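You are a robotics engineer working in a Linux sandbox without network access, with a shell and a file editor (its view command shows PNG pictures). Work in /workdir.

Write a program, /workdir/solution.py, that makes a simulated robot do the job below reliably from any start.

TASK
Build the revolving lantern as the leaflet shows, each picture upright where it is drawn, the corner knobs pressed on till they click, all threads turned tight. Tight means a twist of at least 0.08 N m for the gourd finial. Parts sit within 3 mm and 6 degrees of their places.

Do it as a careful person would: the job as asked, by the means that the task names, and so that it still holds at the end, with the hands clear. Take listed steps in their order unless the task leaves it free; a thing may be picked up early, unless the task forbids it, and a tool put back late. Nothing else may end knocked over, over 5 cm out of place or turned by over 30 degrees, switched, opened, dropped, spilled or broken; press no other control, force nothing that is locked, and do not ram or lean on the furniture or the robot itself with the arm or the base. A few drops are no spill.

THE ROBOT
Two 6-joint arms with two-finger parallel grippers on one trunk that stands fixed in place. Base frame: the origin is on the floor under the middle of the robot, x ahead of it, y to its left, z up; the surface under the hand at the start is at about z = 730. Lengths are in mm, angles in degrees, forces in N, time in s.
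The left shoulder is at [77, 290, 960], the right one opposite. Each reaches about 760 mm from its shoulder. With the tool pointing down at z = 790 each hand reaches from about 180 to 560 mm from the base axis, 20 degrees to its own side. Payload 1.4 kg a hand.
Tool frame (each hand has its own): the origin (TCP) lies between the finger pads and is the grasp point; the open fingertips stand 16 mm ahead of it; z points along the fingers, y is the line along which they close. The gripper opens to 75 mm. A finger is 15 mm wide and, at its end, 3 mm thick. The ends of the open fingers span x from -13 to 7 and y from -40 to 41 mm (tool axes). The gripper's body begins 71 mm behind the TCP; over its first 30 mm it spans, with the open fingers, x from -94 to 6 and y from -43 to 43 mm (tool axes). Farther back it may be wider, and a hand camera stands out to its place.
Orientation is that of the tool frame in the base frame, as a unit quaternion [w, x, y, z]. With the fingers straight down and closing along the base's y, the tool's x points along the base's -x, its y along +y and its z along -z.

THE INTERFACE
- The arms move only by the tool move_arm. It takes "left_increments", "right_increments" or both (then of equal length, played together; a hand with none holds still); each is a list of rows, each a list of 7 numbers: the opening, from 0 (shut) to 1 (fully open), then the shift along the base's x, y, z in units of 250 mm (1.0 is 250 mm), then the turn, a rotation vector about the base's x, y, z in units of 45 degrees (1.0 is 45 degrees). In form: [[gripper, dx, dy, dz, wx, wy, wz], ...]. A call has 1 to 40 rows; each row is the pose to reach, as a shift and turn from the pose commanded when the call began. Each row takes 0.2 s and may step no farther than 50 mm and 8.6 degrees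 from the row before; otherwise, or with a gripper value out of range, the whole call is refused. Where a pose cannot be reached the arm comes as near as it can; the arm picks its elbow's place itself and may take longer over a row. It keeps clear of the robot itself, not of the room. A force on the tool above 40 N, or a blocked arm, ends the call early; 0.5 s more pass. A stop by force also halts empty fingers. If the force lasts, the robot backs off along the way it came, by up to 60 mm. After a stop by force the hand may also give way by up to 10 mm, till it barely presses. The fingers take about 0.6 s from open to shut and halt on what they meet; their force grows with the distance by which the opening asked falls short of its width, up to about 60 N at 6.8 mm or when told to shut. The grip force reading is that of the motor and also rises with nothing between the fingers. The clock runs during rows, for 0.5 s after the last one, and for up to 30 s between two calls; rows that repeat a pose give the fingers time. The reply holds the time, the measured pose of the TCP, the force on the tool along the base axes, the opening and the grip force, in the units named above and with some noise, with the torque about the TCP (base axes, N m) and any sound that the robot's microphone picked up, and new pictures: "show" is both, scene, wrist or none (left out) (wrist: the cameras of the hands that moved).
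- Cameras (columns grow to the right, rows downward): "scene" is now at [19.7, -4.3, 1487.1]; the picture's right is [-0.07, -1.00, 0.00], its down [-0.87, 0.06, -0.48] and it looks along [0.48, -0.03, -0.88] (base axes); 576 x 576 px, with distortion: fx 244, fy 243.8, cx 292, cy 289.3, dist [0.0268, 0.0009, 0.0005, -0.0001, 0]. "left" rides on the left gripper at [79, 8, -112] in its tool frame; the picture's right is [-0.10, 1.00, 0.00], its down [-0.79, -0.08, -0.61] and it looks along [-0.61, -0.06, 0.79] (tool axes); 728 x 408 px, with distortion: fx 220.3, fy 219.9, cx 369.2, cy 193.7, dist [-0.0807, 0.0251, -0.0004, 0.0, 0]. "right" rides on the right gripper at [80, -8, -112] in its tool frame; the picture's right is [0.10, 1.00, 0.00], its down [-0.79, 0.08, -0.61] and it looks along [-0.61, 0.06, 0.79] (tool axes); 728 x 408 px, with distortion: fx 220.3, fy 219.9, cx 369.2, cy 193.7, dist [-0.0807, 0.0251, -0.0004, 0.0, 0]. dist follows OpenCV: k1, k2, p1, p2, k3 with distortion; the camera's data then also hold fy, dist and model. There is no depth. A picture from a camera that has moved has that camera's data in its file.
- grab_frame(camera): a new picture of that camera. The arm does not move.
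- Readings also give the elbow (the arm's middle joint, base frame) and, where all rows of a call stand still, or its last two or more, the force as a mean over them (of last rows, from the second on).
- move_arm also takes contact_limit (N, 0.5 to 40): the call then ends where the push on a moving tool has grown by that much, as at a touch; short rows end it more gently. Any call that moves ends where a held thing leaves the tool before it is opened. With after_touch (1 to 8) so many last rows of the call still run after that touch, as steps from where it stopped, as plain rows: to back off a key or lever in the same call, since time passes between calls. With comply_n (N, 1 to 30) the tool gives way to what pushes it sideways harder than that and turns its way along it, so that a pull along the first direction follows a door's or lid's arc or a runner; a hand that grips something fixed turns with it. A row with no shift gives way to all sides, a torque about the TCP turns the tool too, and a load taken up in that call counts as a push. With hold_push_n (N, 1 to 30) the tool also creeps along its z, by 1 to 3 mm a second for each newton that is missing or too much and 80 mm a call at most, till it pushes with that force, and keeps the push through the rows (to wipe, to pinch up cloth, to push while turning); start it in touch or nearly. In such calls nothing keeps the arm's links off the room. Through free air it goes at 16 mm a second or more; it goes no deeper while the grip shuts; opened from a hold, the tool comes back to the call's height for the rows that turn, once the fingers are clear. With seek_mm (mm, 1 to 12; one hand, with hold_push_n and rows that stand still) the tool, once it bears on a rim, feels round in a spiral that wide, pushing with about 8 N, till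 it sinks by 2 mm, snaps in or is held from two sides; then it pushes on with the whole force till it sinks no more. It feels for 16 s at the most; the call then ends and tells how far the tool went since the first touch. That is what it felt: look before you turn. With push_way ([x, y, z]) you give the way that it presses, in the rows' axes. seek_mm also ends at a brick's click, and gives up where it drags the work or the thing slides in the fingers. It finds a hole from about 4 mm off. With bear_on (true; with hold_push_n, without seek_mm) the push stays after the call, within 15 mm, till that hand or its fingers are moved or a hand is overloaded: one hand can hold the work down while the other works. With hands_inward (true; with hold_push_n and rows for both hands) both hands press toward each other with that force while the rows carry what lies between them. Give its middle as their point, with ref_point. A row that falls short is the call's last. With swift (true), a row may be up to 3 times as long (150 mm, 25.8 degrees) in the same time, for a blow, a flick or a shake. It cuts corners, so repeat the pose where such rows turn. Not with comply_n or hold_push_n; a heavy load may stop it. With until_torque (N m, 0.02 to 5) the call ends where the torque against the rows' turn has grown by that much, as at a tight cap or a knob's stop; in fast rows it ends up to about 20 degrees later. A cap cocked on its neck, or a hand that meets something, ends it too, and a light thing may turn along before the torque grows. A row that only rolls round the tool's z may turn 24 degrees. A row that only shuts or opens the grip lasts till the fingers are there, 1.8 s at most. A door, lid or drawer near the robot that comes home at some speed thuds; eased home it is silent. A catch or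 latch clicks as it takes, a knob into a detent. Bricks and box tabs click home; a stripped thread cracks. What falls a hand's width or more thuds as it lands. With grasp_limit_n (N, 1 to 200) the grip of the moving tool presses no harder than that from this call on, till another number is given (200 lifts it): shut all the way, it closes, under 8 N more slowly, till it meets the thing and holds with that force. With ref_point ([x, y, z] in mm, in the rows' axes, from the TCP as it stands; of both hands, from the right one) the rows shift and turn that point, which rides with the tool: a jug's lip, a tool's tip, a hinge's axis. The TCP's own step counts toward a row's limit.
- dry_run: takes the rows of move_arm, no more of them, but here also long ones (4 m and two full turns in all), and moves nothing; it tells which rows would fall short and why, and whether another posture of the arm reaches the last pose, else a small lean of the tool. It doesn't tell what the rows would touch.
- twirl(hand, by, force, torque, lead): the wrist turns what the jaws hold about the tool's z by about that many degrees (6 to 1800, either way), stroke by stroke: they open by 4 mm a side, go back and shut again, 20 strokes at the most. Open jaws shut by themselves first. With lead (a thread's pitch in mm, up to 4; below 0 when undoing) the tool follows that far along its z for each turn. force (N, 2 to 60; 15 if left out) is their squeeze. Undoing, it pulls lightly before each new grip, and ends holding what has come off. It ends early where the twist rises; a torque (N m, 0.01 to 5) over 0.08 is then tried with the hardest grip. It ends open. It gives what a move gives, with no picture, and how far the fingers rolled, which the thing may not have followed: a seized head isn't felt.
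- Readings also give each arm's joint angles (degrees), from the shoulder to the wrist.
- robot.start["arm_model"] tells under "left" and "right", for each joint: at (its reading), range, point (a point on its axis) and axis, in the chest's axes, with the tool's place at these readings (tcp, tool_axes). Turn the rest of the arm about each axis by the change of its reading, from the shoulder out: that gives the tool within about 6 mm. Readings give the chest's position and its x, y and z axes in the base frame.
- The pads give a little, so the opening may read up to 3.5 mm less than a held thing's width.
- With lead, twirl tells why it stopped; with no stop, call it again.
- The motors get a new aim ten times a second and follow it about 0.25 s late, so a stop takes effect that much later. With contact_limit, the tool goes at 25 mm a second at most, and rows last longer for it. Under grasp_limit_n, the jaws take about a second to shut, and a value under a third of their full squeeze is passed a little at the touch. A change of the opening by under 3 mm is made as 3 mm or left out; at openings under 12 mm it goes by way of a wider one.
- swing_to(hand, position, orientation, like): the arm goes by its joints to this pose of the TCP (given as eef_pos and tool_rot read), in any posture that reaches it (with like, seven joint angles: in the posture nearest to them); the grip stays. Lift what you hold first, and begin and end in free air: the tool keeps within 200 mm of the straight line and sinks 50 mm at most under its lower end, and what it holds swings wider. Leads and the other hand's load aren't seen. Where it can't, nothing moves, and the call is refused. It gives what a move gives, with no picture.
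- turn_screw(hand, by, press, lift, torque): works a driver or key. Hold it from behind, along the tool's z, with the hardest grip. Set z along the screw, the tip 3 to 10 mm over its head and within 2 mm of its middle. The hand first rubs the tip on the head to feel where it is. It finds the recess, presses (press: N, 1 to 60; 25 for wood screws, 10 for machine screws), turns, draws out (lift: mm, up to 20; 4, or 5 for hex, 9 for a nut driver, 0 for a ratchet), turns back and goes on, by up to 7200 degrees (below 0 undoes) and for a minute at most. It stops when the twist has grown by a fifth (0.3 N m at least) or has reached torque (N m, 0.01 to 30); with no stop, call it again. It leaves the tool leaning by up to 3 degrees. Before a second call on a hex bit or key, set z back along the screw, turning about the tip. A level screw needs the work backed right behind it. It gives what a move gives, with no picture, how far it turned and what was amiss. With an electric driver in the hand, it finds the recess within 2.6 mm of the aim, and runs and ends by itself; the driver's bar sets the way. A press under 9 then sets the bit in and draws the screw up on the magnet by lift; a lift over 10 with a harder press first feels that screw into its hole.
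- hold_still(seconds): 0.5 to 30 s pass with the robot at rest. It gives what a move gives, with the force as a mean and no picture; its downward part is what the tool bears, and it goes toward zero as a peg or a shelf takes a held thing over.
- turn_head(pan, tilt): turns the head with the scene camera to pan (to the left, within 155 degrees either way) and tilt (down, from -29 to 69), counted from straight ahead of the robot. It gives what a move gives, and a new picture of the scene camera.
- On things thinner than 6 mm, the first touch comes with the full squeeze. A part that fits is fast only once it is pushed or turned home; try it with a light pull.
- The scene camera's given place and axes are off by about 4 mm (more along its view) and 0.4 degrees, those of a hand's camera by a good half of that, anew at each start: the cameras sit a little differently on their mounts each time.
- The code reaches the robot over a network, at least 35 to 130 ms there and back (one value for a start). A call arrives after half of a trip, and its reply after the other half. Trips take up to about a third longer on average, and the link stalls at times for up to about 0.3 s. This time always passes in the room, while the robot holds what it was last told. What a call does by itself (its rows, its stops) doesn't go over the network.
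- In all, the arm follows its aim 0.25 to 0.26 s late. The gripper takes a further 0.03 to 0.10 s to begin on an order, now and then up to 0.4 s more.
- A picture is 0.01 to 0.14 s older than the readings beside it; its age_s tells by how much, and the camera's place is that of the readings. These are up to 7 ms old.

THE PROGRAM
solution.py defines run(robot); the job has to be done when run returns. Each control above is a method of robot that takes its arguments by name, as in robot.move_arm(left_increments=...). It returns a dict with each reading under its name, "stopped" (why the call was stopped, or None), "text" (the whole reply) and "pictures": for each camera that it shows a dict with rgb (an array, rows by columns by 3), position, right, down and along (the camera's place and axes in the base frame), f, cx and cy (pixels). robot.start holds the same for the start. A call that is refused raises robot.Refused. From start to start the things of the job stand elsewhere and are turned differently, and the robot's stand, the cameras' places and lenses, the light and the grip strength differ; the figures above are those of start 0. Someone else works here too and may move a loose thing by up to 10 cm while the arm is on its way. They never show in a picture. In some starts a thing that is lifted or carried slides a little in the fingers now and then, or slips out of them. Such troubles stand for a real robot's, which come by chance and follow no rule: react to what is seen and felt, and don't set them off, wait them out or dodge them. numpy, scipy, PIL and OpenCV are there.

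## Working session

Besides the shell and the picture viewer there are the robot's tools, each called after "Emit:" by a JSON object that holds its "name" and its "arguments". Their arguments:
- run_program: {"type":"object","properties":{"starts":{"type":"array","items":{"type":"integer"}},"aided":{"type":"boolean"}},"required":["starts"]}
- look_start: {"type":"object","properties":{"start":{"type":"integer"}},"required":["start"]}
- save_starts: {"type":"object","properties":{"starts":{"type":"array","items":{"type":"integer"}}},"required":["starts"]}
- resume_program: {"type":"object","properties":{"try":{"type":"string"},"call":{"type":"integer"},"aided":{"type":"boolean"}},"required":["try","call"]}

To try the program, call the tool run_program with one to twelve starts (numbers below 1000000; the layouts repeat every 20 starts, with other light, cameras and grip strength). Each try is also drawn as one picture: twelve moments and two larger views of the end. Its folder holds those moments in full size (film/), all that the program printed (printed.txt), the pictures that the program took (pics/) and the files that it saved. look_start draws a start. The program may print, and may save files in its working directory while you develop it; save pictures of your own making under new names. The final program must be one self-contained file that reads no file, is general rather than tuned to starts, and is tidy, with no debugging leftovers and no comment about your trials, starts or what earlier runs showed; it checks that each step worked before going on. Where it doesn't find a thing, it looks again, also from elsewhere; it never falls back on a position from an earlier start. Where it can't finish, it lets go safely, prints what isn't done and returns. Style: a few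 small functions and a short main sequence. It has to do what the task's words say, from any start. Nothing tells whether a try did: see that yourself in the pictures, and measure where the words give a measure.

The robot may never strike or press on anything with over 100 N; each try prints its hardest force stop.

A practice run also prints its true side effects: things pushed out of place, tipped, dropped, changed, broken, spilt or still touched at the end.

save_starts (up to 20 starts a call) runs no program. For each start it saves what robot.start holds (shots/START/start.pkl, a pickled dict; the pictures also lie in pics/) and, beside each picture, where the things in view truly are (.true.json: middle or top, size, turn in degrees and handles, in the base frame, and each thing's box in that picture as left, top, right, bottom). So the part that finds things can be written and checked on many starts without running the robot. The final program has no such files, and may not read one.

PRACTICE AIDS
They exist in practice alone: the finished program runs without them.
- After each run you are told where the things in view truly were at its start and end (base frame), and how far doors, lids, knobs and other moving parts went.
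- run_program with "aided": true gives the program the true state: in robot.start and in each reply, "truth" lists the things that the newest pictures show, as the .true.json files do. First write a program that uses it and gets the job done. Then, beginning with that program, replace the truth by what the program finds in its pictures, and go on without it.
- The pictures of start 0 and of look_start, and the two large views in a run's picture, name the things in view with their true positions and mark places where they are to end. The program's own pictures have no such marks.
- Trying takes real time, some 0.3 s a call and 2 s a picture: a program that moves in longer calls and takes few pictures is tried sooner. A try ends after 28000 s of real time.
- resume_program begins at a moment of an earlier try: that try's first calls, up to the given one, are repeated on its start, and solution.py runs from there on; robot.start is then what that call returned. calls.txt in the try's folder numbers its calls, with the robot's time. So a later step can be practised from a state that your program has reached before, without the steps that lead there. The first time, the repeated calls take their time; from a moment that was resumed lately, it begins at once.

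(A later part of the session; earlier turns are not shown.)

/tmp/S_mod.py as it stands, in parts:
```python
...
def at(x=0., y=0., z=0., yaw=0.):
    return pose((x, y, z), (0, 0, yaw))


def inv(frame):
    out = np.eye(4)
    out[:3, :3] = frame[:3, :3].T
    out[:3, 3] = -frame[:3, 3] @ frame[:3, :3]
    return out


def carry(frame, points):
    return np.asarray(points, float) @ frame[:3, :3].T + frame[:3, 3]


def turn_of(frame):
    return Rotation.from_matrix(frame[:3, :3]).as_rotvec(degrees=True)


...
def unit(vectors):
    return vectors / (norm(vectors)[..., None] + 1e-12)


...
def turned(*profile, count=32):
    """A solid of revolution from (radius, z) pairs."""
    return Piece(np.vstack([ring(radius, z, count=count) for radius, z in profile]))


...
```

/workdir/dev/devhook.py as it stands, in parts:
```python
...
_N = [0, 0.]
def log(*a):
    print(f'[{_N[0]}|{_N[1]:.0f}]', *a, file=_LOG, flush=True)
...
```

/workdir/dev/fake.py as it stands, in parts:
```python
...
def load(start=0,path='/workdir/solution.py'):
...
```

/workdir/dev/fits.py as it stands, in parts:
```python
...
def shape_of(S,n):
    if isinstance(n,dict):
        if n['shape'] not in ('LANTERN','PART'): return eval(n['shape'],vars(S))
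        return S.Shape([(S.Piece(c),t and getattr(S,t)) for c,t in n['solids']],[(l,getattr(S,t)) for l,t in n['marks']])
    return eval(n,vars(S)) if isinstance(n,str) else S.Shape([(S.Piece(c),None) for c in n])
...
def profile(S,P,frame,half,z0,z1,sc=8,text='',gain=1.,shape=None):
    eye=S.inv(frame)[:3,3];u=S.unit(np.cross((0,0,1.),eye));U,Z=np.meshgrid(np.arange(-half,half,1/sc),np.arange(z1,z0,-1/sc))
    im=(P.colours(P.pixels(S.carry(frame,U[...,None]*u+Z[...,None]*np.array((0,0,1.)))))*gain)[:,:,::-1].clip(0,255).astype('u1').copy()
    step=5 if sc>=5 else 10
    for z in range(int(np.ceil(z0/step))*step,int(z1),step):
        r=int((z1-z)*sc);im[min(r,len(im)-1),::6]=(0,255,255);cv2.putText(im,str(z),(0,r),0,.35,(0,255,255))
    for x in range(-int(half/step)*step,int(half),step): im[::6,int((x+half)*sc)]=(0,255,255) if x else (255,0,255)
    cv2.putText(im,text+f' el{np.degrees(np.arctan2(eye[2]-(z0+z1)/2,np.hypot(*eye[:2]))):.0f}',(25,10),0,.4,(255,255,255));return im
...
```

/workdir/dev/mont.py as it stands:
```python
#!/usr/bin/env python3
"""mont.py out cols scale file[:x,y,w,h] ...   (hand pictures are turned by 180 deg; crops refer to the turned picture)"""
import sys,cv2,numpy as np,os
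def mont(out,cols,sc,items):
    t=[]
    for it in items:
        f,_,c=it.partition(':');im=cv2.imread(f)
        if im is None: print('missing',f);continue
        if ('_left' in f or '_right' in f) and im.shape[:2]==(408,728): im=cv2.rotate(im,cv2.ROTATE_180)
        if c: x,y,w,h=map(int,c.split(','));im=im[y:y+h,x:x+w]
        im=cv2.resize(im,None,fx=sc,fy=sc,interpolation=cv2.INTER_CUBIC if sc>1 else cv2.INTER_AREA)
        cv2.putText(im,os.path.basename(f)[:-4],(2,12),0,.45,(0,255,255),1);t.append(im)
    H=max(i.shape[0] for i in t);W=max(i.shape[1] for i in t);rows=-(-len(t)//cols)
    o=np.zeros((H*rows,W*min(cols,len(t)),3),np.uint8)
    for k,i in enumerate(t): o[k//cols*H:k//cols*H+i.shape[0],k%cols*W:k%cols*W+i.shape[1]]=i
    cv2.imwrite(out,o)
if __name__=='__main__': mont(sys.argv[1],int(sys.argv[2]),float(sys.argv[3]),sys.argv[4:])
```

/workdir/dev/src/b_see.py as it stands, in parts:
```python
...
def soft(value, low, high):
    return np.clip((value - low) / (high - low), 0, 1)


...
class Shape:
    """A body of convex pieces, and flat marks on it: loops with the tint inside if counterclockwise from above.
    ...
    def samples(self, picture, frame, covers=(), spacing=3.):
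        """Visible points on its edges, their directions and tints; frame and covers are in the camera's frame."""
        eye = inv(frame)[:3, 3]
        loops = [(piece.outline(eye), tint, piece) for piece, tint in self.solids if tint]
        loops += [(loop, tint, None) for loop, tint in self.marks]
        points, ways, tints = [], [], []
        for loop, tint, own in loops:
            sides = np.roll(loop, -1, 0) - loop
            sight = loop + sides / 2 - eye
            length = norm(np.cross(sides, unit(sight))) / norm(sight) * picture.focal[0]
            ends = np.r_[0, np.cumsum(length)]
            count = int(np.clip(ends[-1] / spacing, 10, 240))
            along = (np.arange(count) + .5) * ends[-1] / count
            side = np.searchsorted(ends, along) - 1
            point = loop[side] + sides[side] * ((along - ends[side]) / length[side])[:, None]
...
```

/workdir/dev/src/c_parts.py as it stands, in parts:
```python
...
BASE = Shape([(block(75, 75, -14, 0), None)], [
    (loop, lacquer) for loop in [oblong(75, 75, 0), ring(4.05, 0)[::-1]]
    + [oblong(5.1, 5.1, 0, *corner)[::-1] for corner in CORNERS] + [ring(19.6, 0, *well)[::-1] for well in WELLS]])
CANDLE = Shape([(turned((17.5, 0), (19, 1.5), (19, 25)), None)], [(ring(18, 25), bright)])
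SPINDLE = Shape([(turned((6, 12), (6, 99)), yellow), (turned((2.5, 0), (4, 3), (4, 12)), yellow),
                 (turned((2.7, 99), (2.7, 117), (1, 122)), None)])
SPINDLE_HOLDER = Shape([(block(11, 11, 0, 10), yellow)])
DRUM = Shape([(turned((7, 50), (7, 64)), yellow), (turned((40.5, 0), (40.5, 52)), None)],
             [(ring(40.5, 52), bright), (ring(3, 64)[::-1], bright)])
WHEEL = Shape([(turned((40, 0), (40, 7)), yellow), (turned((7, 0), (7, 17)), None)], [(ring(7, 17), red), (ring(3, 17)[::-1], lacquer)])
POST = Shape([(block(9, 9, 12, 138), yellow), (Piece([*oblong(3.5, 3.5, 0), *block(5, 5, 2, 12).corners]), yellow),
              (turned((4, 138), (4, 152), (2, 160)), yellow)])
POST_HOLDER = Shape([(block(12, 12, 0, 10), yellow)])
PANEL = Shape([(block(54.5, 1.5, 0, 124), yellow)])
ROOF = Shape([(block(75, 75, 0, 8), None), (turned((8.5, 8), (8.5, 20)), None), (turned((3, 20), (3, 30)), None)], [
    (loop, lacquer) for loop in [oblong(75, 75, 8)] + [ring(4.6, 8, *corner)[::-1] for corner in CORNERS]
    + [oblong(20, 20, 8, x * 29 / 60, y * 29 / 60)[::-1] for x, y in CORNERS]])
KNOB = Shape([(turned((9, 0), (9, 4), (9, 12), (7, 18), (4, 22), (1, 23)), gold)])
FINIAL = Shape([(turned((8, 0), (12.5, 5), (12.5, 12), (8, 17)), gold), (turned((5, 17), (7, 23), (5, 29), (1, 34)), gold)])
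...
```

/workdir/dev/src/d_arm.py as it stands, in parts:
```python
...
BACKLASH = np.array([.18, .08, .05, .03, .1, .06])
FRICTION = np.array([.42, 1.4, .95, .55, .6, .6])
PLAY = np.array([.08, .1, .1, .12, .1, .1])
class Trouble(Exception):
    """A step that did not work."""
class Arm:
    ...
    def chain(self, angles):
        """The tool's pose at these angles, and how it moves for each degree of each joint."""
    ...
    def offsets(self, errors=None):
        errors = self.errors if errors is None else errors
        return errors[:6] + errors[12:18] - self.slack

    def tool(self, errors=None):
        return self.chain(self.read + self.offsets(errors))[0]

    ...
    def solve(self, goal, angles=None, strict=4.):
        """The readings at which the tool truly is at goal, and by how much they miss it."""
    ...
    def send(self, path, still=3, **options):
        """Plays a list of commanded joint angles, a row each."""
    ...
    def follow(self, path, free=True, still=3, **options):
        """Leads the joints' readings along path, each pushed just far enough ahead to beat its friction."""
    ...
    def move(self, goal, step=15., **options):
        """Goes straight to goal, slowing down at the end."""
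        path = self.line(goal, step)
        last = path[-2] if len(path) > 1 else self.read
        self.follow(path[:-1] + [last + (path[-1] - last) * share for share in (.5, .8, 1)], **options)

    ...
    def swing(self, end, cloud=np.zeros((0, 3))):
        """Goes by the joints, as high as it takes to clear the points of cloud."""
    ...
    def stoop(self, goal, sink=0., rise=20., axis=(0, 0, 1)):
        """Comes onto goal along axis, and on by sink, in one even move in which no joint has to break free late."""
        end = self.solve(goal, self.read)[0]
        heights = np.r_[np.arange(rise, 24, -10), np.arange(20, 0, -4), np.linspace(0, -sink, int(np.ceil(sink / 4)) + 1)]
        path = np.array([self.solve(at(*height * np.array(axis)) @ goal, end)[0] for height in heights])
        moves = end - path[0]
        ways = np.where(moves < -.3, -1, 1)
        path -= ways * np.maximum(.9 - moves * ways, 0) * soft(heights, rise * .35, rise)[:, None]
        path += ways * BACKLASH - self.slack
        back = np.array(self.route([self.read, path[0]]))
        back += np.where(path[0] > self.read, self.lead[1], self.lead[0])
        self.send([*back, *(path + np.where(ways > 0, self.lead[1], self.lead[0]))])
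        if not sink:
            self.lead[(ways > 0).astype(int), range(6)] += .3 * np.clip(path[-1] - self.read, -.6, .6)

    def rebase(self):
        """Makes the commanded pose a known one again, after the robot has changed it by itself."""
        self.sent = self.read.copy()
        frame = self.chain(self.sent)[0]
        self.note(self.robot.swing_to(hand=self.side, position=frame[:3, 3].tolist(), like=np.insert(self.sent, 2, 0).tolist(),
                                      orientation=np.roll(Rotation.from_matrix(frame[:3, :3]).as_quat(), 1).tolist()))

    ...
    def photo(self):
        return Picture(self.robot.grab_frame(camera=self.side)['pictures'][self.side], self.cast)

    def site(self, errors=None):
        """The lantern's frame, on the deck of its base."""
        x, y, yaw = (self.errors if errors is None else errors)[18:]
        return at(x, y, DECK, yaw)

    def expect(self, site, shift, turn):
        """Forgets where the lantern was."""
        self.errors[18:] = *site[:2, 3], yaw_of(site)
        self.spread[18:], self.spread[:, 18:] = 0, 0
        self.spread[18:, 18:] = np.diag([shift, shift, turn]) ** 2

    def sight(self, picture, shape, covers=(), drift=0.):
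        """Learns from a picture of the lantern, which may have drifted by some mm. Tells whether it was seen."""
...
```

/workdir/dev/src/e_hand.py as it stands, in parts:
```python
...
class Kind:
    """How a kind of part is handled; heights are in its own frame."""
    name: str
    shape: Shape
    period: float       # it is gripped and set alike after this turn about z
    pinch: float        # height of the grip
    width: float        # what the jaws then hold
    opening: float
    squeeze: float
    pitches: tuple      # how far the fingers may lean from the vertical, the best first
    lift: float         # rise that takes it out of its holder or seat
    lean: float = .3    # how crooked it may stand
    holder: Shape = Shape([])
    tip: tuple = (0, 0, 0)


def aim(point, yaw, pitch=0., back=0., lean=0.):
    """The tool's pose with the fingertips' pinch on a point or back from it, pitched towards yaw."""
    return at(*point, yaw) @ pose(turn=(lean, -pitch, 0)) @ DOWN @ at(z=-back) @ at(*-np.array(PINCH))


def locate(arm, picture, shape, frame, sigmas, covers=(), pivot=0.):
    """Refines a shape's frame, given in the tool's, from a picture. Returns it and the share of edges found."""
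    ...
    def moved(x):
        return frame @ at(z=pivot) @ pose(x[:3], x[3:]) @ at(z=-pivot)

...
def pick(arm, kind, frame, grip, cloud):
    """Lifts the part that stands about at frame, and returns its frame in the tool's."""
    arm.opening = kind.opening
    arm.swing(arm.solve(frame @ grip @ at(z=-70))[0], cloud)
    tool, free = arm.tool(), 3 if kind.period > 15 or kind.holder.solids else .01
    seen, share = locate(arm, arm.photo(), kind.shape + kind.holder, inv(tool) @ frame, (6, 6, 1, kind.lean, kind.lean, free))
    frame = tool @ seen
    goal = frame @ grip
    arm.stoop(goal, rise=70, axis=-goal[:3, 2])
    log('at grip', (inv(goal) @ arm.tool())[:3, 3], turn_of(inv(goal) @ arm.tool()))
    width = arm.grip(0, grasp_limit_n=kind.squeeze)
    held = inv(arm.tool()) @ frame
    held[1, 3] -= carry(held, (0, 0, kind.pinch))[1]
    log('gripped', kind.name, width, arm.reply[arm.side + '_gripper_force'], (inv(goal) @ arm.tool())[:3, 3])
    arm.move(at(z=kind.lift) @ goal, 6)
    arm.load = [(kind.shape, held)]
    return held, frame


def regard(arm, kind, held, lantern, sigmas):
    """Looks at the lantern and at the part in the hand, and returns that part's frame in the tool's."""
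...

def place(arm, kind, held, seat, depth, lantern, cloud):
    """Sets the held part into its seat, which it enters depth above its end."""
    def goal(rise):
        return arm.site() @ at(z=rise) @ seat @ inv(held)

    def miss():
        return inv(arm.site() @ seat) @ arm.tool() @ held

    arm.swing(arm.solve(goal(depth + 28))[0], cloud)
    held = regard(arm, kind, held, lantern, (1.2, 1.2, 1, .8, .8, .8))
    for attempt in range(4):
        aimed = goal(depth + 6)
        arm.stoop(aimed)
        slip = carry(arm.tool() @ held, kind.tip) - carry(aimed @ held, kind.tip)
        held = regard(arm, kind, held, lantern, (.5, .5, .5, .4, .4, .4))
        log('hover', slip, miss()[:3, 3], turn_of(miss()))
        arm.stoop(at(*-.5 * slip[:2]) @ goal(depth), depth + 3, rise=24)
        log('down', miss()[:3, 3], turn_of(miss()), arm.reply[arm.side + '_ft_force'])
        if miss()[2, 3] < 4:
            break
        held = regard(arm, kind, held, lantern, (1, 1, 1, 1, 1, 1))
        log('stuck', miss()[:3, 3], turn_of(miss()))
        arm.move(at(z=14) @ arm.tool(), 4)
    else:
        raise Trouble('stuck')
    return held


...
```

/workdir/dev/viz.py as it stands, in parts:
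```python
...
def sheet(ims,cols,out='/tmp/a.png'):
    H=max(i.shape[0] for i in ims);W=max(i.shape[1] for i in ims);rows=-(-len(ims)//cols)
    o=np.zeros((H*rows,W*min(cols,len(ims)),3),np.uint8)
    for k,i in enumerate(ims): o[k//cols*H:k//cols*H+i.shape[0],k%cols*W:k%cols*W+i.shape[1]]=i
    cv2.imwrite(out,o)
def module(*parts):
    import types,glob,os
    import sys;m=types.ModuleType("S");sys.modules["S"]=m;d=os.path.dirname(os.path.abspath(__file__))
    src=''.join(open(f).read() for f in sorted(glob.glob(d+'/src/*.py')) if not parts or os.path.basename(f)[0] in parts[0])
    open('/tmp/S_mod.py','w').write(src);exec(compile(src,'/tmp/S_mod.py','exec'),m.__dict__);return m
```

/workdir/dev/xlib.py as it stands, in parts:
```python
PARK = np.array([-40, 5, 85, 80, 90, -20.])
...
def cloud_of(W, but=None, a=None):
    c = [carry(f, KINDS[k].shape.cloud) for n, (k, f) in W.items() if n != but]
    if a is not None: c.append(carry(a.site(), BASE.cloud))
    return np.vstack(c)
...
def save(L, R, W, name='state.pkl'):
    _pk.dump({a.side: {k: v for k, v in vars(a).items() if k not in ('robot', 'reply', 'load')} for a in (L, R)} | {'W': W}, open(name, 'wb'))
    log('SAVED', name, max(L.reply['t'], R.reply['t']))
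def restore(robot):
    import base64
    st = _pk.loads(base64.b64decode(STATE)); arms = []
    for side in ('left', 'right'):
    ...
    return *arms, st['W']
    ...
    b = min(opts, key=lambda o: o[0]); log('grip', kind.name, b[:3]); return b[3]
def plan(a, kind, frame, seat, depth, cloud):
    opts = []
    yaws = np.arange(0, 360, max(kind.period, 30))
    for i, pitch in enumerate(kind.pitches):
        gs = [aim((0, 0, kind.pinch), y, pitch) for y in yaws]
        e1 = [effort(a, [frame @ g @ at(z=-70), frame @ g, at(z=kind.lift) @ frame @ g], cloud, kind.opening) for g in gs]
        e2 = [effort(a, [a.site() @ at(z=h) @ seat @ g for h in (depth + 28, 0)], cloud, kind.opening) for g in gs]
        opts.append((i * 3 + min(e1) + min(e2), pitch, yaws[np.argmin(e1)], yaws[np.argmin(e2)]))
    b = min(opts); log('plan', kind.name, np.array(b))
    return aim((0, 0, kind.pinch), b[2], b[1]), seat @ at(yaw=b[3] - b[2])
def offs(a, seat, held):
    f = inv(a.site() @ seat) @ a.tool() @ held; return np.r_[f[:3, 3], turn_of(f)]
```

Emit:
{"name": "resume_program", "arguments": {"try": "009_start0", "call": 35}}

```text
start 0: the program ran to its end; ended at 547 s after 172 calls; force stops 0; side effects: none; picture: runs/016_start0/film.png
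truly, at the start (base frame, mm): lantern base middle [406.0, -85.0, 742.0], turned 6.0 degrees; bamboo post middle [246.0, 216.0, 816.0], turned -91.0 degrees; bamboo post middle [316.0, 215.0, 816.0], turned -91.0 degrees; bamboo post middle [386.0, 214.0, 816.0], turned -91.0 degrees; bamboo post middle [456.0, 213.0, 816.0], turned -91.0 degrees; red star panel middle [321.0, 325.0, 798.0], turned -91.0 degrees; yellow carp panel middle [460.0, 323.0, 798.0], turned -91.0 degrees; blue moon panel middle [251.0, 326.0, 798.0], turned -91.0 degrees; green lotus panel middle [390.0, 324.0, 798.0], turned -91.0 degrees; tin candle middle [260.0, -290.0, 749.0], turned -90.0 degrees; tin candle middle [260.0, -365.0, 749.0], turned -90.0 degrees; lantern spindle middle [260.0, -430.0, 797.0], turned -90.0 degrees; paper shadow drum middle [470.0, -300.0, 768.0], turned -90.0 degrees; foil vane wheel middle [357.0, -300.0, 744.0], turned -90.0 degrees; lantern roof middle [433.0, -445.0, 751.0], turned -90.0 degrees; corner knob middle [245.0, 158.0, 747.0], turned -91.0 degrees
truly, at the end (base frame, mm): lantern base middle [344.0, -56.0, 742.0], turned 0.0 degrees; bamboo post middle [246.0, 216.0, 816.0], turned -91.0 degrees; bamboo post middle [316.0, 215.0, 816.0], turned -91.0 degrees; bamboo post middle [386.0, 214.0, 816.0], turned -91.0 degrees; bamboo post middle [456.0, 213.0, 816.0], turned -91.0 degrees; red star panel middle [321.0, 325.0, 798.0], turned -91.0 degrees; yellow carp panel middle [460.0, 323.0, 798.0], turned -91.0 degrees; blue moon panel middle [251.0, 326.0, 798.0], turned -91.0 degrees; green lotus panel middle [390.0, 324.0, 798.0], turned -91.0 degrees; tin candle middle [260.0, -290.0, 749.0], turned -90.0 degrees; tin candle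 middle [260.0, -365.0, 749.0], turned -90.0 degrees; lantern spindle middle [260.0, -430.0, 797.0], turned -90.0 degrees; paper shadow drum middle [470.0, -300.0, 768.0], turned -90.0 degrees; foil vane wheel middle [357.0, -300.0, 744.0], turned -90.0 degrees; lantern roof middle [433.0, -445.0, 751.0], turned -90.0 degrees; corner knob middle [245.0, 158.0, 747.0], turned -91.0 degrees
```

```bash
cd /workdir; tail -2 runs/016_start0/log.txt; python3 - <<'E'
import pickle,numpy as np
np.set_printoptions(precision=2,suppress=True,linewidth=200)
o=pickle.load(open('runs/016_start0/steps.pkl','rb'))
for side in('left','right'):
  for key in dict.fromkeys((r[1],r[2]) for r in o):
    R=[r for r in o if r[0]==side and (r[1],r[2])==key];W=np.array([r[3] for r in R]);D=np.array([r[4]-r[5] for r in R])
    p=[D[W[:,j]>0,j] for j in range(6)];m=[D[W[:,j]<0,j] for j in range(6)]
    print(side[0],key,'+',np.array([x.mean() for x in p]),'-',np.array([x.mean() for x in m]),'sd',np.array([np.sqrt((((a-a.mean())**2).sum()+((b-b.mean())**2).sum())/10) for a,b in zip(p,m)]))
E
```

```text
[171|542] swing right 22 42 0 19
[172|547] real 170.45439457893372 cpu 1.950338517
l (1, 1) + [0.25 1.07 0.58 0.51 0.78 0.52] - [-0.33 -1.5  -0.69 -0.65 -0.62 -0.69] sd [0.06 0.2  0.37 0.26 0.1  0.12]
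l (1.5, 1) + [0.2  1.11 0.31 0.55 0.78 0.64] - [-0.21 -1.35 -0.67 -0.53 -0.62 -0.6 ] sd [0.08 0.27 0.56 0.37 0.1  0.16]
l (2.5, 1) + [0.16 0.91 0.03 0.56 0.79 0.58] - [-0.11 -0.93 -0.62 -0.36 -0.74 -0.64] sd [0.09 0.23 0.35 0.26 0.15 0.13]
l (1.5, 3) + [0.32 1.32 0.34 0.56 0.81 0.64] - [-0.35 -1.56 -0.87 -0.57 -0.7  -0.58] sd [0.06 0.15 0.24 0.29 0.14 0.13]
l (2.5, 3) + [0.3  1.38 0.28 0.84 0.89 0.64] - [-0.35 -1.31 -1.15 -0.47 -0.73 -0.62] sd [0.08 0.15 0.25 0.23 0.12 0.06]
l (2.5, 6) + [0.39 1.39 0.09 0.7  0.86 0.73] - [-0.28 -1.38 -1.12 -0.37 -0.63 -0.6 ] sd [0.06 0.14 0.18 0.19 0.1  0.14]
l (4, 3) + [0.33 1.17 0.47 0.64 0.82 0.62] - [-0.32 -1.17 -1.   -0.69 -0.69 -0.64] sd [0.09 0.16 0.29 0.24 0.13 0.11]
r (1, 1) + [0.35 1.04 0.6  0.44 0.64 0.62] - [-0.31 -1.37 -0.75 -0.55 -0.68 -0.52] sd [0.1  0.13 0.28 0.19 0.1  0.16]
r (1.5, 1) + [0.3  1.   0.41 0.51 0.73 0.6 ] - [-0.22 -1.11 -0.91 -0.52 -0.64 -0.54] sd [0.1  0.17 0.19 0.13 0.08 0.17]
r (2.5, 1) + [0.17 0.82 0.32 0.59 0.77 0.65] - [-0.16 -0.91 -0.73 -0.55 -0.68 -0.58] sd [0.11 0.17 0.17 0.16 0.11 0.14]
r (1.5, 3) + [0.37 1.15 0.52 0.46 0.75 0.62] - [-0.38 -1.5  -0.8  -0.51 -0.64 -0.6 ] sd [0.05 0.2  0.27 0.2  0.08 0.11]
r (2.5, 3) + [0.41 1.23 0.32 0.5  0.72 0.62] - [-0.39 -1.45 -0.87 -0.31 -0.8  -0.51] sd [0.08 0.06 0.17 0.2  0.1  0.15]
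r (2.5, 6) + [0.39 1.24 0.54 0.55 0.72 0.61] - [-0.34 -1.37 -1.01 -0.47 -0.74 -0.54] sd [0.07 0.14 0.26 0.19 0.09 0.11]
r (4, 3) + [0.35 1.2  0.43 0.42 0.65 0.66] - [-0.3  -1.32 -0.91 -0.48 -0.73 -0.59] sd [0.08 0.13 0.23 0.19 0.13 0.15]
```

```bash
cd /workdir/dev; cat > /tmp/p.py <<'E'
import sys;sys.path.insert(0,'/workdir/dev')
import viz,fits,numpy as np
S=viz.module('abcde')
ims=[]
for run in ('011','015'):
    F=fits.load(S,run)
    for f in F:
        sh=fits.shape_of(S,f)
        if abs(np.vstack([p.corners for p in sh.pieces])[:,2].max()-160)<1 and len(ims)<6 and f['shape']!='LANTERN':
            P=fits.pic(S,f);print(run,f['call'],f['file'],f['share'])
            ims.append(fits.profile(S,P,f['post'],20,-8,168,sc=7,text=f"{run} {f['call']}",gain=1.3))
viz.sheet(ims,6)
E
python3 /tmp/p.py
```

```text
011 127 /workdir/runs/011_start0/pics/204_left.png 0.4594594594594595
011 137 /workdir/runs/011_start0/pics/215_right.png 0
015 32 /workdir/runs/015_start0/pics/195_left.png 0.7111111111111111
015 37 /workdir/runs/015_start0/pics/201_left.png 0.6990291262135923
015 39 /workdir/runs/015_start0/pics/203_left.png 0.7924528301886793
015 41 /workdir/runs/015_start0/pics/205_left.png 0.6666666666666666
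```

View /tmp/a.png

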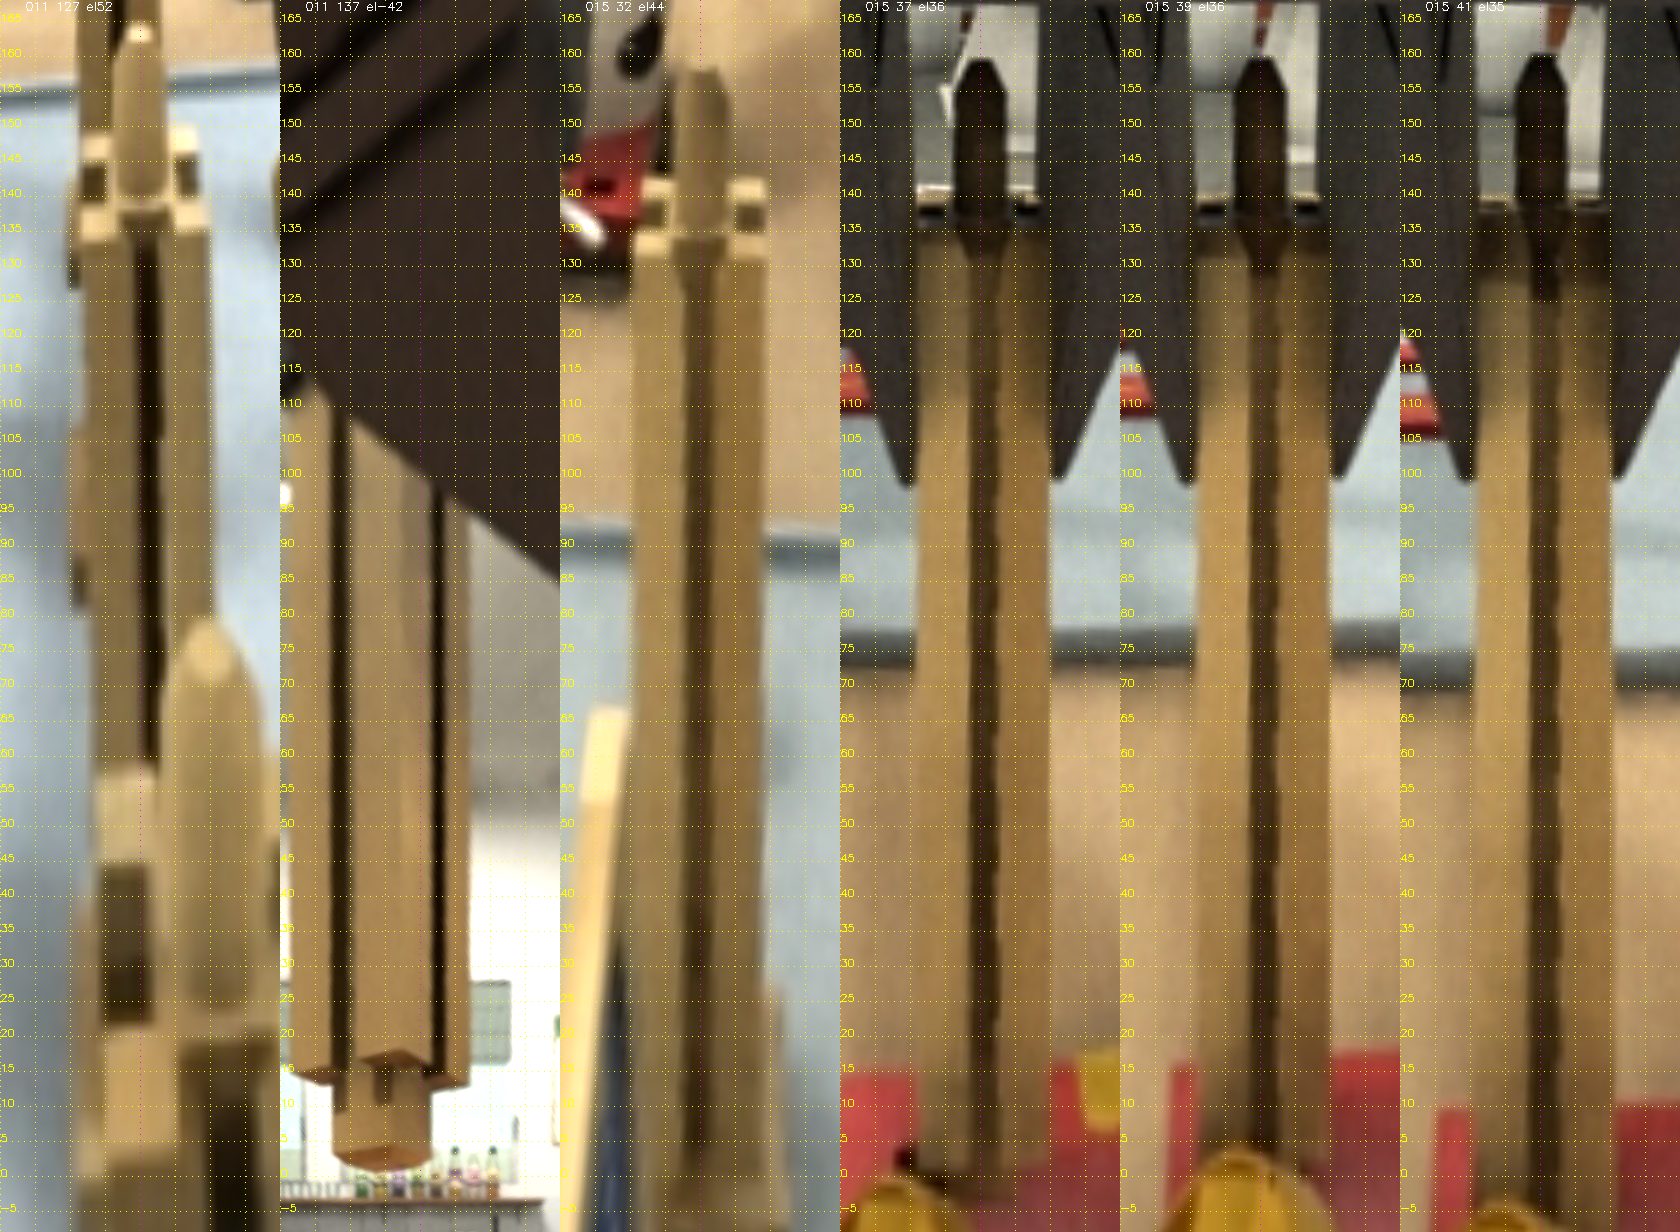

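```bash
cd /workdir/dev; python3 - <<'E'
p='src/c_parts.py';s=open(p).read()
s=s.replace("(turned((4, 138), (4, 152), (2, 160)), yellow)])","(turned((4, 138), (4, 152), (1.5, 160)), yellow)],\n             [(carry(at(yaw=yaw), GROOVE), bright) for yaw in (0, 90, 180, 270)])")
s=s.replace("POST = Shape(","GROOVE = ((9.05, -1.8, 13), (9.05, -1.8, 131), (9.05, 1.8, 131), (9.05, 1.8, 13))\nPOST = Shape(")
open(p,'w').write(s)
p='src/b_see.py';s=open(p).read()
s=s.replace("""        loops += [(loop, tint, None) for loop, tint in self.marks]
""","""        loops += [(loop, tint, None) for loop, tint in self.marks
                  if abs(unit(np.cross(loop[1] - loop[0], loop[2] - loop[1])) @ unit(loop.mean(0) - eye)) > .2]
""")
s=s.replace("        points, ways, tints = [], [], []\n","        points, ways, tints = [np.zeros((0, 3))], [np.zeros((0, 3))], []\n")
open(p,'w').write(s)
p='src/d_arm.py';s=open(p).read()
s=s.replace("FRICTION = np.array([.42, 1.4, .95, .55, .6, .6])","FRICTION = np.array([.37, 1.35, .7, .5, .72, .6])")
s=s.replace('''    def rebase(self):''','''    def press(self, point, forces, **options):
        """Bears down on a point of the tool with each force in turn, by loading the joints' springs."""
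        frame, slopes = self.chain(self.read + self.offsets())
        levers = slopes[2] + np.radians(np.cross(slopes[3:].T, frame[:3, :3] @ point))[:, 2]
        self.send([self.read - force * np.degrees(np.degrees(levers) / 1000 / STIFFNESS) for force in forces], **options)

    def rebase(self):''')
s=s.replace("PLAY = ","STIFFNESS = np.array([80, 80, 80, 10, 10, 10])\nPLAY = ",1)
s=s.replace("""            self.lead[(ways > 0).astype(int), range(6)] += .3""","""            log('   stoop', ways, path[-1] - self.read)
            self.lead[(ways > 0).astype(int), range(6)] += .3""")
s=s.replace("""        ways = np.where(moves < -.3, -1, 1)
        path -= ways * np.maximum(.9 - moves * ways, 0) * soft(heights, rise * .35, rise)[:, None]
""","""        ways = np.where(end - path[np.argmax(heights <= 20)] < -.3, -1, 1)
        path -= ways * np.maximum(1.1 - moves * ways, 0) * soft(heights, rise * .45, rise)[:, None]
""")
open(p,'w').write(s)
p='src/e_hand.py';s=open(p).read()
a=s.index('def place(');b=s.index('KINDS =')
s=s[:a]+'''def place(arm, kind, held, seat, lantern, cloud):
    """Sets the held part into its seat."""
    def goal(rise):
        return arm.site() @ at(z=rise) @ seat @ inv(held)

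    def miss():
        return inv(arm.site() @ seat) @ arm.tool() @ held

    arm.swing(arm.solve(goal(kind.depth + kind.skirt + 26))[0], cloud)
    if kind.skirt:
        held = regard(arm, kind, held, lantern, (.5, .5, .5, .4, .4, .4))
        arm.move(goal(kind.depth + 26), 8)
    for attempt in range(4):
        aimed = goal(kind.depth + 6)
        arm.stoop(aimed)
        slip = carry(arm.tool() @ held, (0, 0, kind.skirt)) - carry(aimed @ held, (0, 0, kind.skirt))
        held = regard(arm, kind, held, lantern, (.5, .5, .5, .4, .4, .4))
        log('hover', slip, miss()[:3, 3], turn_of(miss()))
        sink = min(kind.depth, 36)
        arm.stoop(at(*-.3 * slip[:2]) @ goal(kind.depth), sink + 3, rise=24)
        log('down', miss()[:3, 3], turn_of(miss()), arm.reply[arm.side + '_ft_force'])
        if miss()[2, 3] < kind.depth - sink + 5:
            break
        held = regard(arm, kind, held, lantern, (1, 1, 1, 1, 1, 1))
        log('stuck', miss()[:3, 3], turn_of(miss()))
        if kind.name in ('knob', 'finial') and miss()[2, 3] < kind.depth - 2:
            break
        arm.move(at(z=kind.depth + 14 - miss()[2, 3]) @ arm.tool(), 4)
    else:
        raise Trouble('stuck')
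    if sink < kind.depth:
        arm.move(goal(-3), 8, free=False)
        log('down', miss()[:3, 3], turn_of(miss()), arm.reply[arm.side + '_ft_force'])
    return held


KINDS = {kind.name: kind for kind in (
    Kind('candle', CANDLE, 15, 24, 38, 58, 15, (0, 15), 12),
    Kind('spindle', SPINDLE, 15, 78, 12, 36, 30, (20, 10, 30, 0), 12, 1., SPINDLE_HOLDER),
    Kind('drum', DRUM, 15, 61, 14, 32, 20, (0, 15), 23, skirt=50),
    Kind('wheel', WHEEL, 15, 16, 14, 32, 20, (0, 15), 9),
    Kind('post', POST, 90, 108, 18, 40, 40, (20, 30, 10, 0), 12, 1., POST_HOLDER),
    Kind('panel', PANEL, 180, 113, 3, 26, 30, (30, 20, 40, 50), 148, 3.),
    Kind('roof', ROOF, 90, 17, 16, 36, 50, (0, 15), 22),
    Kind('knob', KNOB, 15, 12, 18, 38, 40, (10, 0, 20, 30, 40), 14),
    Kind('finial', FINIAL, 15, 12, 24, 44, 20, (0,), 10))}
'''
s=s.replace("    lift: float         # rise that takes it out of its holder or seat\n","    depth: float        # how far it goes down into its seat\n")
s=s.replace("    tip: tuple = (0, 0, 0)\n","    skirt: float = 0.   # how far it reaches down past the part of it that enters\n")
s=s.replace("arm.move(at(z=kind.lift) @ goal, 6)\n    arm.load = [(kind.shape, held)]\n","arm.move(at(z=25) @ goal, 6)\n    held, share = locate(arm, arm.photo(), kind.shape, held, (1.2, .7, 1, .8, .8, .8), pivot=kind.pinch)\n    arm.load = [(kind.shape, held)]\n")
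open(p,'w').write(s)
p='xlib.py';s=open(p).read()
s=s.replace('kind.lift','25').replace("def plan(a, kind, frame, seat, depth, cloud):","def plan(a, kind, frame, seat, cloud):\n    depth = kind.depth + kind.skirt")
open(p,'w').write(s)
E
cat > x7.py <<'E'
JOBS = [('candle0', at(33, 0, -12)), ('candle1', at(-33, 0, -12)), ('spindle0', at(0, 0, -12)), ('drum0', at(0, 0, 37)), ('wheel0', at(0, 0, 101)),
        ('post0', at(60, -60, -12)), ('post1', at(-60, -60, -12)), ('post2', at(60, 60, -12)), ('post3', at(-60, 60, -12)),
        ('moon', at(0, 60, 0)), ('star', at(0, -60, 0)), ('lotus', at(-60, 0, 0, 90)), ('carp', at(60, 0, 0, 90)), ('roof0', at(0, 0, 126)),
        ('knob0', at(60, -60, 134)), ('knob1', at(-60, -60, 134)), ('knob2', at(60, 60, 134)), ('knob3', at(-60, 60, 134)), ('finial0', at(0, 0, 146))]
def sound(a): return [l for l in a.reply['text'].split('\n') if 'sound' in l or 'click' in l]
def run(robot):
    L, R, W = restore(robot); lantern = BASE
    for name, seat in JOBS:
        k = name[:-1] if name[-1].isdigit() else 'panel'; kind = KINDS[k]
        if name in W:
            frame = W.pop(name)[1]; a, o = (R, L) if frame[1, 3] < 0 else (L, R); log('=====', name)
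            cloud = np.vstack([cloud_of(W), carry(a.site(), lantern.cloud)]); both = np.vstack([cloud, carry(frame, kind.shape.cloud)])
            if np.abs(o.read - PARK).max() > 10:
                o.swing(PARK, both); a.expect(a.site(), 2, 1)
                a.swing(a.solve(aim(a.site()[:3, 3] + (0, 0, 210), 45 if a is R else -45, 5))[0], both); a.sight(a.photo(), lantern)
            grip, seat = plan(a, kind, frame, seat, cloud)
            held, frame = pick(a, kind, frame, grip, both)
            held = place(a, kind, held, seat, lantern, cloud)
            if k == 'knob':
                for f in (6, 10, 14, 18, 22, 26, 30):
                    a.press(held[:3, 3], [f - 3, f]); log('press', f, offs(a, seat, held), a.reply[a.side + '_ft_force'], sound(a))
                    if sound(a): break
                a.press(held[:3, 3], [f * .7, f * .4, 0])
            if k == 'finial':
                save(L, R, W, 'fin.pkl'); return
            a.follow([a.read], free=False)
            a.load = []; a.grip(kind.width + 12); a.move(at(z=25) @ a.tool(), 8); a.move(a.tool() @ at(z=-50))
            pic = a.photo(); a.sight(pic, lantern, [(kind.shape, inv(a.tool()) @ a.site() @ seat)], drift=1)
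            _, share = locate(a, pic, kind.shape, inv(a.tool()) @ a.site() @ seat, (1, 1, 3, 1, 1, 1), [(lantern, inv(a.tool()) @ a.site())])
            if share < .25: return
            save(L, R, W, f'state{_N[0]}.pkl')
        lantern = lantern + kind.shape.moved(seat, k in ('post', 'roof'))
E
cat > lg.sh <<'E'
#!/bin/bash
# lg.sh run [grep -v pattern]
cut -c1-${W:-190} /workdir/runs/$1*/log.txt | sed 's/\(sight [a-z]* [0-9.]*\) \[.* \([-0-9.]\+ \+[-0-9.]\+ \+[-0-9.]\+\) *\]/\1 \2/' | grep -v "joints allow" | grep -v "${2:-zzzz}" | sed 's/  */ /g'
E
chmod +x lg.sh; ./state.sh 012_start0 state88.pkl; ./build.sh '[a-e]' "st.py xlib.py x7.py" 1500
```

```text
(no output)
```

Emit:
{"name": "resume_program", "arguments": {"try": "012_start0", "call": 123}}

```text
start 0: the program ran to its end; ended at 552 s after 112 calls; force stops 0; side effects: none; picture: runs/017_start0/film.png
truly, at the start (base frame, mm): lantern base middle [406.0, -85.0, 742.0], turned 6.0 degrees; bamboo post middle [246.0, 216.0, 816.0], turned -91.0 degrees; bamboo post middle [316.0, 215.0, 816.0], turned -91.0 degrees; bamboo post middle [386.0, 214.0, 816.0], turned -91.0 degrees; bamboo post middle [456.0, 213.0, 816.0], turned -91.0 degrees; red star panel middle [321.0, 325.0, 798.0], turned -91.0 degrees; yellow carp panel middle [460.0, 323.0, 798.0], turned -91.0 degrees; blue moon panel middle [251.0, 326.0, 798.0], turned -91.0 degrees; green lotus panel middle [390.0, 324.0, 798.0], turned -91.0 degrees; tin candle middle [260.0, -290.0, 749.0], turned -90.0 degrees; tin candle middle [260.0, -365.0, 749.0], turned -90.0 degrees; lantern spindle middle [260.0, -430.0, 797.0], turned -90.0 degrees; paper shadow drum middle [470.0, -300.0, 768.0], turned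 -90.0 degrees; foil vane wheel middle [357.0, -300.0, 744.0], turned -90.0 degrees; lantern roof middle [433.0, -445.0, 751.0], turned -90.0 degrees; corner knob middle [245.0, 158.0, 747.0], turned -91.0 degrees
truly, at the end (base frame, mm): lantern base middle [344.0, -56.0, 742.0], turned 0.0 degrees; bamboo post middle [404.0, -116.0, 822.0], turned -89.0 degrees; bamboo post middle [284.0, -117.0, 822.0], turned -89.0 degrees; bamboo post middle [404.0, 4.0, 822.0], turned -89.0 degrees; bamboo post middle [284.0, 4.0, 822.0], turned -179.0 degrees; red star panel middle [321.0, 325.0, 798.0], turned -91.0 degrees; yellow carp panel middle [460.0, 323.0, 798.0], turned -91.0 degrees; blue moon panel middle [251.0, 326.0, 798.0], turned -91.0 degrees; green lotus panel middle [391.0, 324.0, 798.0], turned -91.0 degrees; tin candle middle [377.0, -55.0, 755.0], turned 0.0 degrees; tin candle middle [311.0, -57.0, 755.0], turned -90.0 degrees; lantern spindle middle [344.0, -56.0, 803.0], turned -35.0 degrees; paper shadow drum middle [344.0, -56.0, 820.0], turned -90.0 degrees; foil vane wheel middle [344.0, -56.0, 860.0], turned 30.0 degrees; lantern roof middle [433.0, -445.0, 751.0], turned -90.0 degrees; corner knob middle [245.0, 158.0, 747.0], turned -91.0 degrees
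```

```bash
cd /workdir/dev; ./lg.sh 017 "stoop\|swing"
```

```text
[0|0] ===== drum0
[0|0] plan drum [ 6.19 0. 90. 0. ]
[2|268] locate 0.81 [ 2.91 -5.74 -0.29 0.09 -0.04 0. ]
[3|272] at grip [-1.91 1.22 -1.48] [ 0.16 -0.42 -0.03]
[4|276] gripped drum 13.5 16.4 [-1.36 1.22 -0.59]
[6|278] locate 0.63 [ 0.15 0.38 0.11 0.14 0.44 -0.09]
[8|283] locate 0.51 [-0.03 0.22 0.09 0.16 -0.05 0.01]
[8|283] sight right 0.8 340.87 -56.87 -0.07
[11|289] locate 0.6 [ 0. -0.19 -0.14 -0.01 -0.04 -0.03]
[11|289] sight right 0.77 340.83 -56.43 -0.11
[11|289] hover [-0.56 -0.53 -0.52] [ 1.86 -0.49 28.24] [-0.04 -0.25 -0.19]
[12|294] down [ 0.33 0.9 -1.77] [ 0.15 -0.11 0.2 ] [0.1, 0.3, 4.0]
[17|302] sight right 0.84 340.6 -56.32 0.02
[17|302] locate 0.77 [ 0.07 -0.27 0.24 0.23 0.09 -0. ]
[17|302] SAVED state17.pkl 302.1
[17|302] ===== wheel0
[17|302] plan wheel [ 8.2 0. 90. 120. ]
[19|306] locate 0.82 [ 3.86 -5.62 -1.61 -0.15 -0.16 -0. ]
[20|310] at grip [-0.2 0.94 0.01] [-0.07 0.12 -0.08]
[21|314] gripped wheel 13.5 17.6 [-0.53 0.37 0.73]
[23|316] locate 0.75 [-0.02 -0.11 0.36 -1. 0.35 0.07]
[26|326] locate 0.69 [ 0.29 -0.36 0.18 -0.03 -0.28 0.01]
[26|326] sight right 0.85 340.9 -56.41 -0.04
[26|326] hover [-1.19 -0.37 -1.08] [-2.31 -0.02 12.78] [-0.26 0.31 0.05]
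[27|330] down [ 1.04 1.04 -2.01] [-0.09 -0.22 0.05] [1.9, -0.9, 1.6]
[32|339] sight right 0.83 341.7 -56.67 0.11
[32|339] locate 0.83 [ 0.01 -0.69 -0.55 -0.47 -0.39 0.08]
[32|339] SAVED state32.pkl 338.9
[32|339] ===== post0
[35|351] sight left 0.86 348.29 -62.59 -0.64
[35|351] plan post [ 8.87 30. 0. 270. ]
[37|357] locate 0.81 [-2.43 5.33 0.13 -1.06 0.22 -1.1 ]
[38|361] at grip [ 1.61 -1.72 1.38] [ 0.31 -0.09 -0.55]
[39|364] gripped post 17.5 34.8 [ 2.03 -0.92 2.72]
[41|367] locate 0.78 [ 0.32 0.84 0.25 -0.11 0.35 -0.01]
[44|377] locate 0.9 [ 0.26 -0. 0.4 -0.08 -0.09 0.08]
[44|377] sight left 0.85 347.86 -62.29 -0.81
[44|377] hover [ 1.19 -0.18 3.82] [ 1.19 3.85 23.06] [ 0.58 -0.47 0.32]
[45|382] down [-1.95 0.24 2.76] [0.05 0.08 0.27] [1.4, -0.1, 5.8]
[50|390] sight left 0.89 347.94 -62.1 -0.83
[50|390] locate 0.89 [-0.13 -0.11 0.28 -0.14 0.24 0.07]
[50|390] SAVED state50.pkl 390.0
[50|390] ===== post1
[50|390] plan post [ 5.65 20. 0. 270. ]
[52|397] locate 0.81 [ 0.78 8.21 0.03 -0.67 0.46 -1.18]
[53|401] at grip [ 0.92 0.43 -0.17] [ 0.02 -0.02 -0.02]
[54|404] gripped post 17.5 35.2 [0.4 0.03 0.49]
[56|406] locate 0.87 [ 0.66 0.62 0.51 -0.05 -0.17 -0.06]
[59|418] locate 0.92 [-0.14 -0. -0.28 -0.02 0.07 -0.03]
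[59|418] sight left 0.82 347. -61.75 -0.79
[59|418] hover [ 1.07 -2.57 4.15] [ 1.95 2.2 21.26] [ 0.27 -0.36 -0.12]
[60|422] down [-0.94 0.25 1.64] [ 0.07 -0.13 0.07] [1.6, -1.2, 6.0]
[65|431] sight left 0.84 347.41 -61.33 -0.72
[65|431] locate 0.9 [ 0.09 -0.26 0.15 -0.23 0.18 0.25]
[65|431] SAVED state65.pkl 430.9
[65|431] ===== post2
[65|431] plan post [ 2.76 20. 90. 0. ]
[67|438] locate 0.81 [ 3.42 6.91 0.21 -0.22 0.31 -1.35]
[68|442] at grip [-0.32 -3.39 -0.36] [-0.06 0.07 0.03]
[69|445] gripped post 17.5 35.1 [ 0.84 -2.95 0.42]
[71|447] locate 0.83 [-0.73 0.03 -0.44 0.3 0.26 0.04]
[74|456] locate 0.91 [ 0.03 -0.01 -0.04 -0.06 0.02 -0.05]
[74|456] sight left 0.88 347.54 -61.68 -0.96
[74|456] hover [ 0.65 -0.16 0.64] [-0.27 0.57 19.45] [ 0. -0.15 0.26]
[75|460] down [-0.37 -0.13 1.17] [ 0.08 -0.2 0.21] [1.0, -0.5, 5.5]
[80|468] sight left 0.84 347.66 -61.6 -0.73
[80|468] locate 0.91 [-0.28 0.09 0.33 -0.21 0.05 -0.38]
[80|468] SAVED state80.pkl 468.2
[80|468] ===== post3
[80|468] plan post [ 2.22 20. 90. 270. ]
[82|473] locate 0.84 [ 5.62 7.89 0.17 -0.46 0.39 -1.71]
[83|478] at grip [ 0.71 -2.78 -1.13] [-0.14 -0.1 -0.01]
[84|481] gripped post 17.5 37.2 [ 0.72 -2.75 -0.66]
[86|483] locate 0.82 [-0.63 -0.16 -0.57 0.2 0.24 -0.24]
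[89|493] locate 0.85 [-0.02 -0.06 -0.04 0.01 -0.04 0.03]
[89|493] sight left 0.81 347.81 -60.54 -1.
[89|493] hover [ 0.09 1.11 -0.71] [ 0.51 -0.33 17.07] [-0.33 0.09 0.21]
[90|497] down [0.47 0.85 0.35] [-0.21 0.04 -0.13] [0.4, 0.8, 6.2]
[95|506] sight left 0.78 348.83 -60.99 -1.01
[95|506] locate 0.85 [-0.29 -0.25 -2.38 0.61 -0.09 0.07]
[95|506] SAVED state95.pkl 505.6
[95|506] ===== moon
[95|506] plan panel [100.68 30. 180. 0. ]
[98|514] locate 0.48 [-1.04 -0.01 0.06 -1.33 -0.24 -2.81]
[99|518] at grip [1.84 6. 0.37] [-1.37 0.22 1.17]
[100|522] gripped panel 0.0 5.8 [1.55 1.12 2.09]
[102|524] locate 0.51 [-0.15 -1.29 -0.13 -0.43 0.14 1.23]
[105|533] locate 0.33 [ 0.07 -1.69 -0.09 -1.97 -0.01 0.12]
[105|533] sight left 0.75 349.14 -60.84 -0.82
[105|533] hover [ 0.75 1.18 -3.98] [ -0.07 -6.68 148.88] [-2.56 -0.41 0.14]
[106|539] down [ 0.72 0.9 107.49] [-0.39 0.01 -0.18] [4.7, -4.3, 2.6]
[107|543] down [-0.44 1.95 -1.36] [ 0.06 0.23 -0.02] [-1.2, -1.2, 2.0]
[112|552] sight left 0.84 348.2 -61.07 -0.87
[112|552] locate 0.18 [ 0.02 0.35 0.19 -0.75 0.07 -0.61]
[112|552] real 196.14126467704773 cpu 8.898814895
```

```bash
cd /workdir/dev; ./lg.sh 017 | grep "stoop\|=====" | tail -22; python3 fits.py 017 98,102,105 4 400; cp /tmp/a.png /tmp/b.png; ls ../runs/017_start0/pics/*.png | tail -4; python3 mont.py /tmp/c.png 2 1.1 $(ls ../runs/017_start0/pics/*.png | tail -4); python3 -c "
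import cv2,numpy as np
a,b=cv2.imread('/tmp/b.png'),cv2.imread('/tmp/c.png');w=max(a.shape[1],b.shape[1]);cv2.imwrite('/tmp/a.png',np.vstack([np.pad(i,((0,0),(0,w-i.shape[1]),(0,0))) for i in (a,b)]))"
```

```text
[0|0] ===== drum0
[3|272] stoop [ 1 1 1 -1 1 1] [ 0.14 0.12 0.21 0.08 0.04 -0.07]
[10|289] stoop [ 1 1 1 -1 1 1] [ 0.01 0.06 -0.22 0.06 -0.05 -0.08]
[17|302] ===== wheel0
[20|310] stoop [ 1 1 1 -1 1 1] [ 0.23 -0.12 0.19 -0.19 0.07 0.07]
[25|326] stoop [ 1 1 1 -1 1 1] [-0.12 -0.15 -0.06 -0.1 -0.06 -0.06]
[32|339] ===== post0
[38|361] stoop [ 1 1 1 -1 1 1] [ 0.26 -0.3 -0.29 0.11 0.36 -0.08]
[43|377] stoop [ 1 1 1 -1 1 1] [-0.01 0.66 -0.36 0.2 -0.21 -0.05]
[50|390] ===== post1
[53|401] stoop [ 1 1 1 -1 1 1] [ 0.22 -0.1 0.08 -0.07 0.04 0.21]
[58|418] stoop [ 1 1 1 -1 1 1] [0.13 0.45 0.09 0.08 0.21 0.09]
[65|431] ===== post2
[68|442] stoop [ 1 1 1 -1 1 1] [-0.23 -0.22 0.41 -0.32 -0.18 -0.42]
[73|456] stoop [ 1 1 1 -1 1 1] [ 0.06 -0.06 0.25 -0.15 0.04 0.01]
[80|468] ===== post3
[83|478] stoop [ 1 1 1 -1 1 1] [-0.21 0.22 -0.05 -0.03 -0.12 -0.34]
[88|493] stoop [ 1 1 1 -1 1 1] [-0.07 -0.06 -0.06 -0.01 -0.26 0.04]
[95|506] ===== moon
[99|518] stoop [-1 1 1 -1 1 -1] [-0.24 -0.42 0.02 -1.3 0.29 0.12]
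[104|533] stoop [ 1 -1 1 -1 1 1] [ 0.09 -0.62 0.04 -0.01 0.04 -0.06]
../runs/017_start0/pics/269_left.png
../runs/017_start0/pics/273_left.png
../runs/017_start0/pics/277_left.png
../runs/017_start0/pics/284_left.png
```

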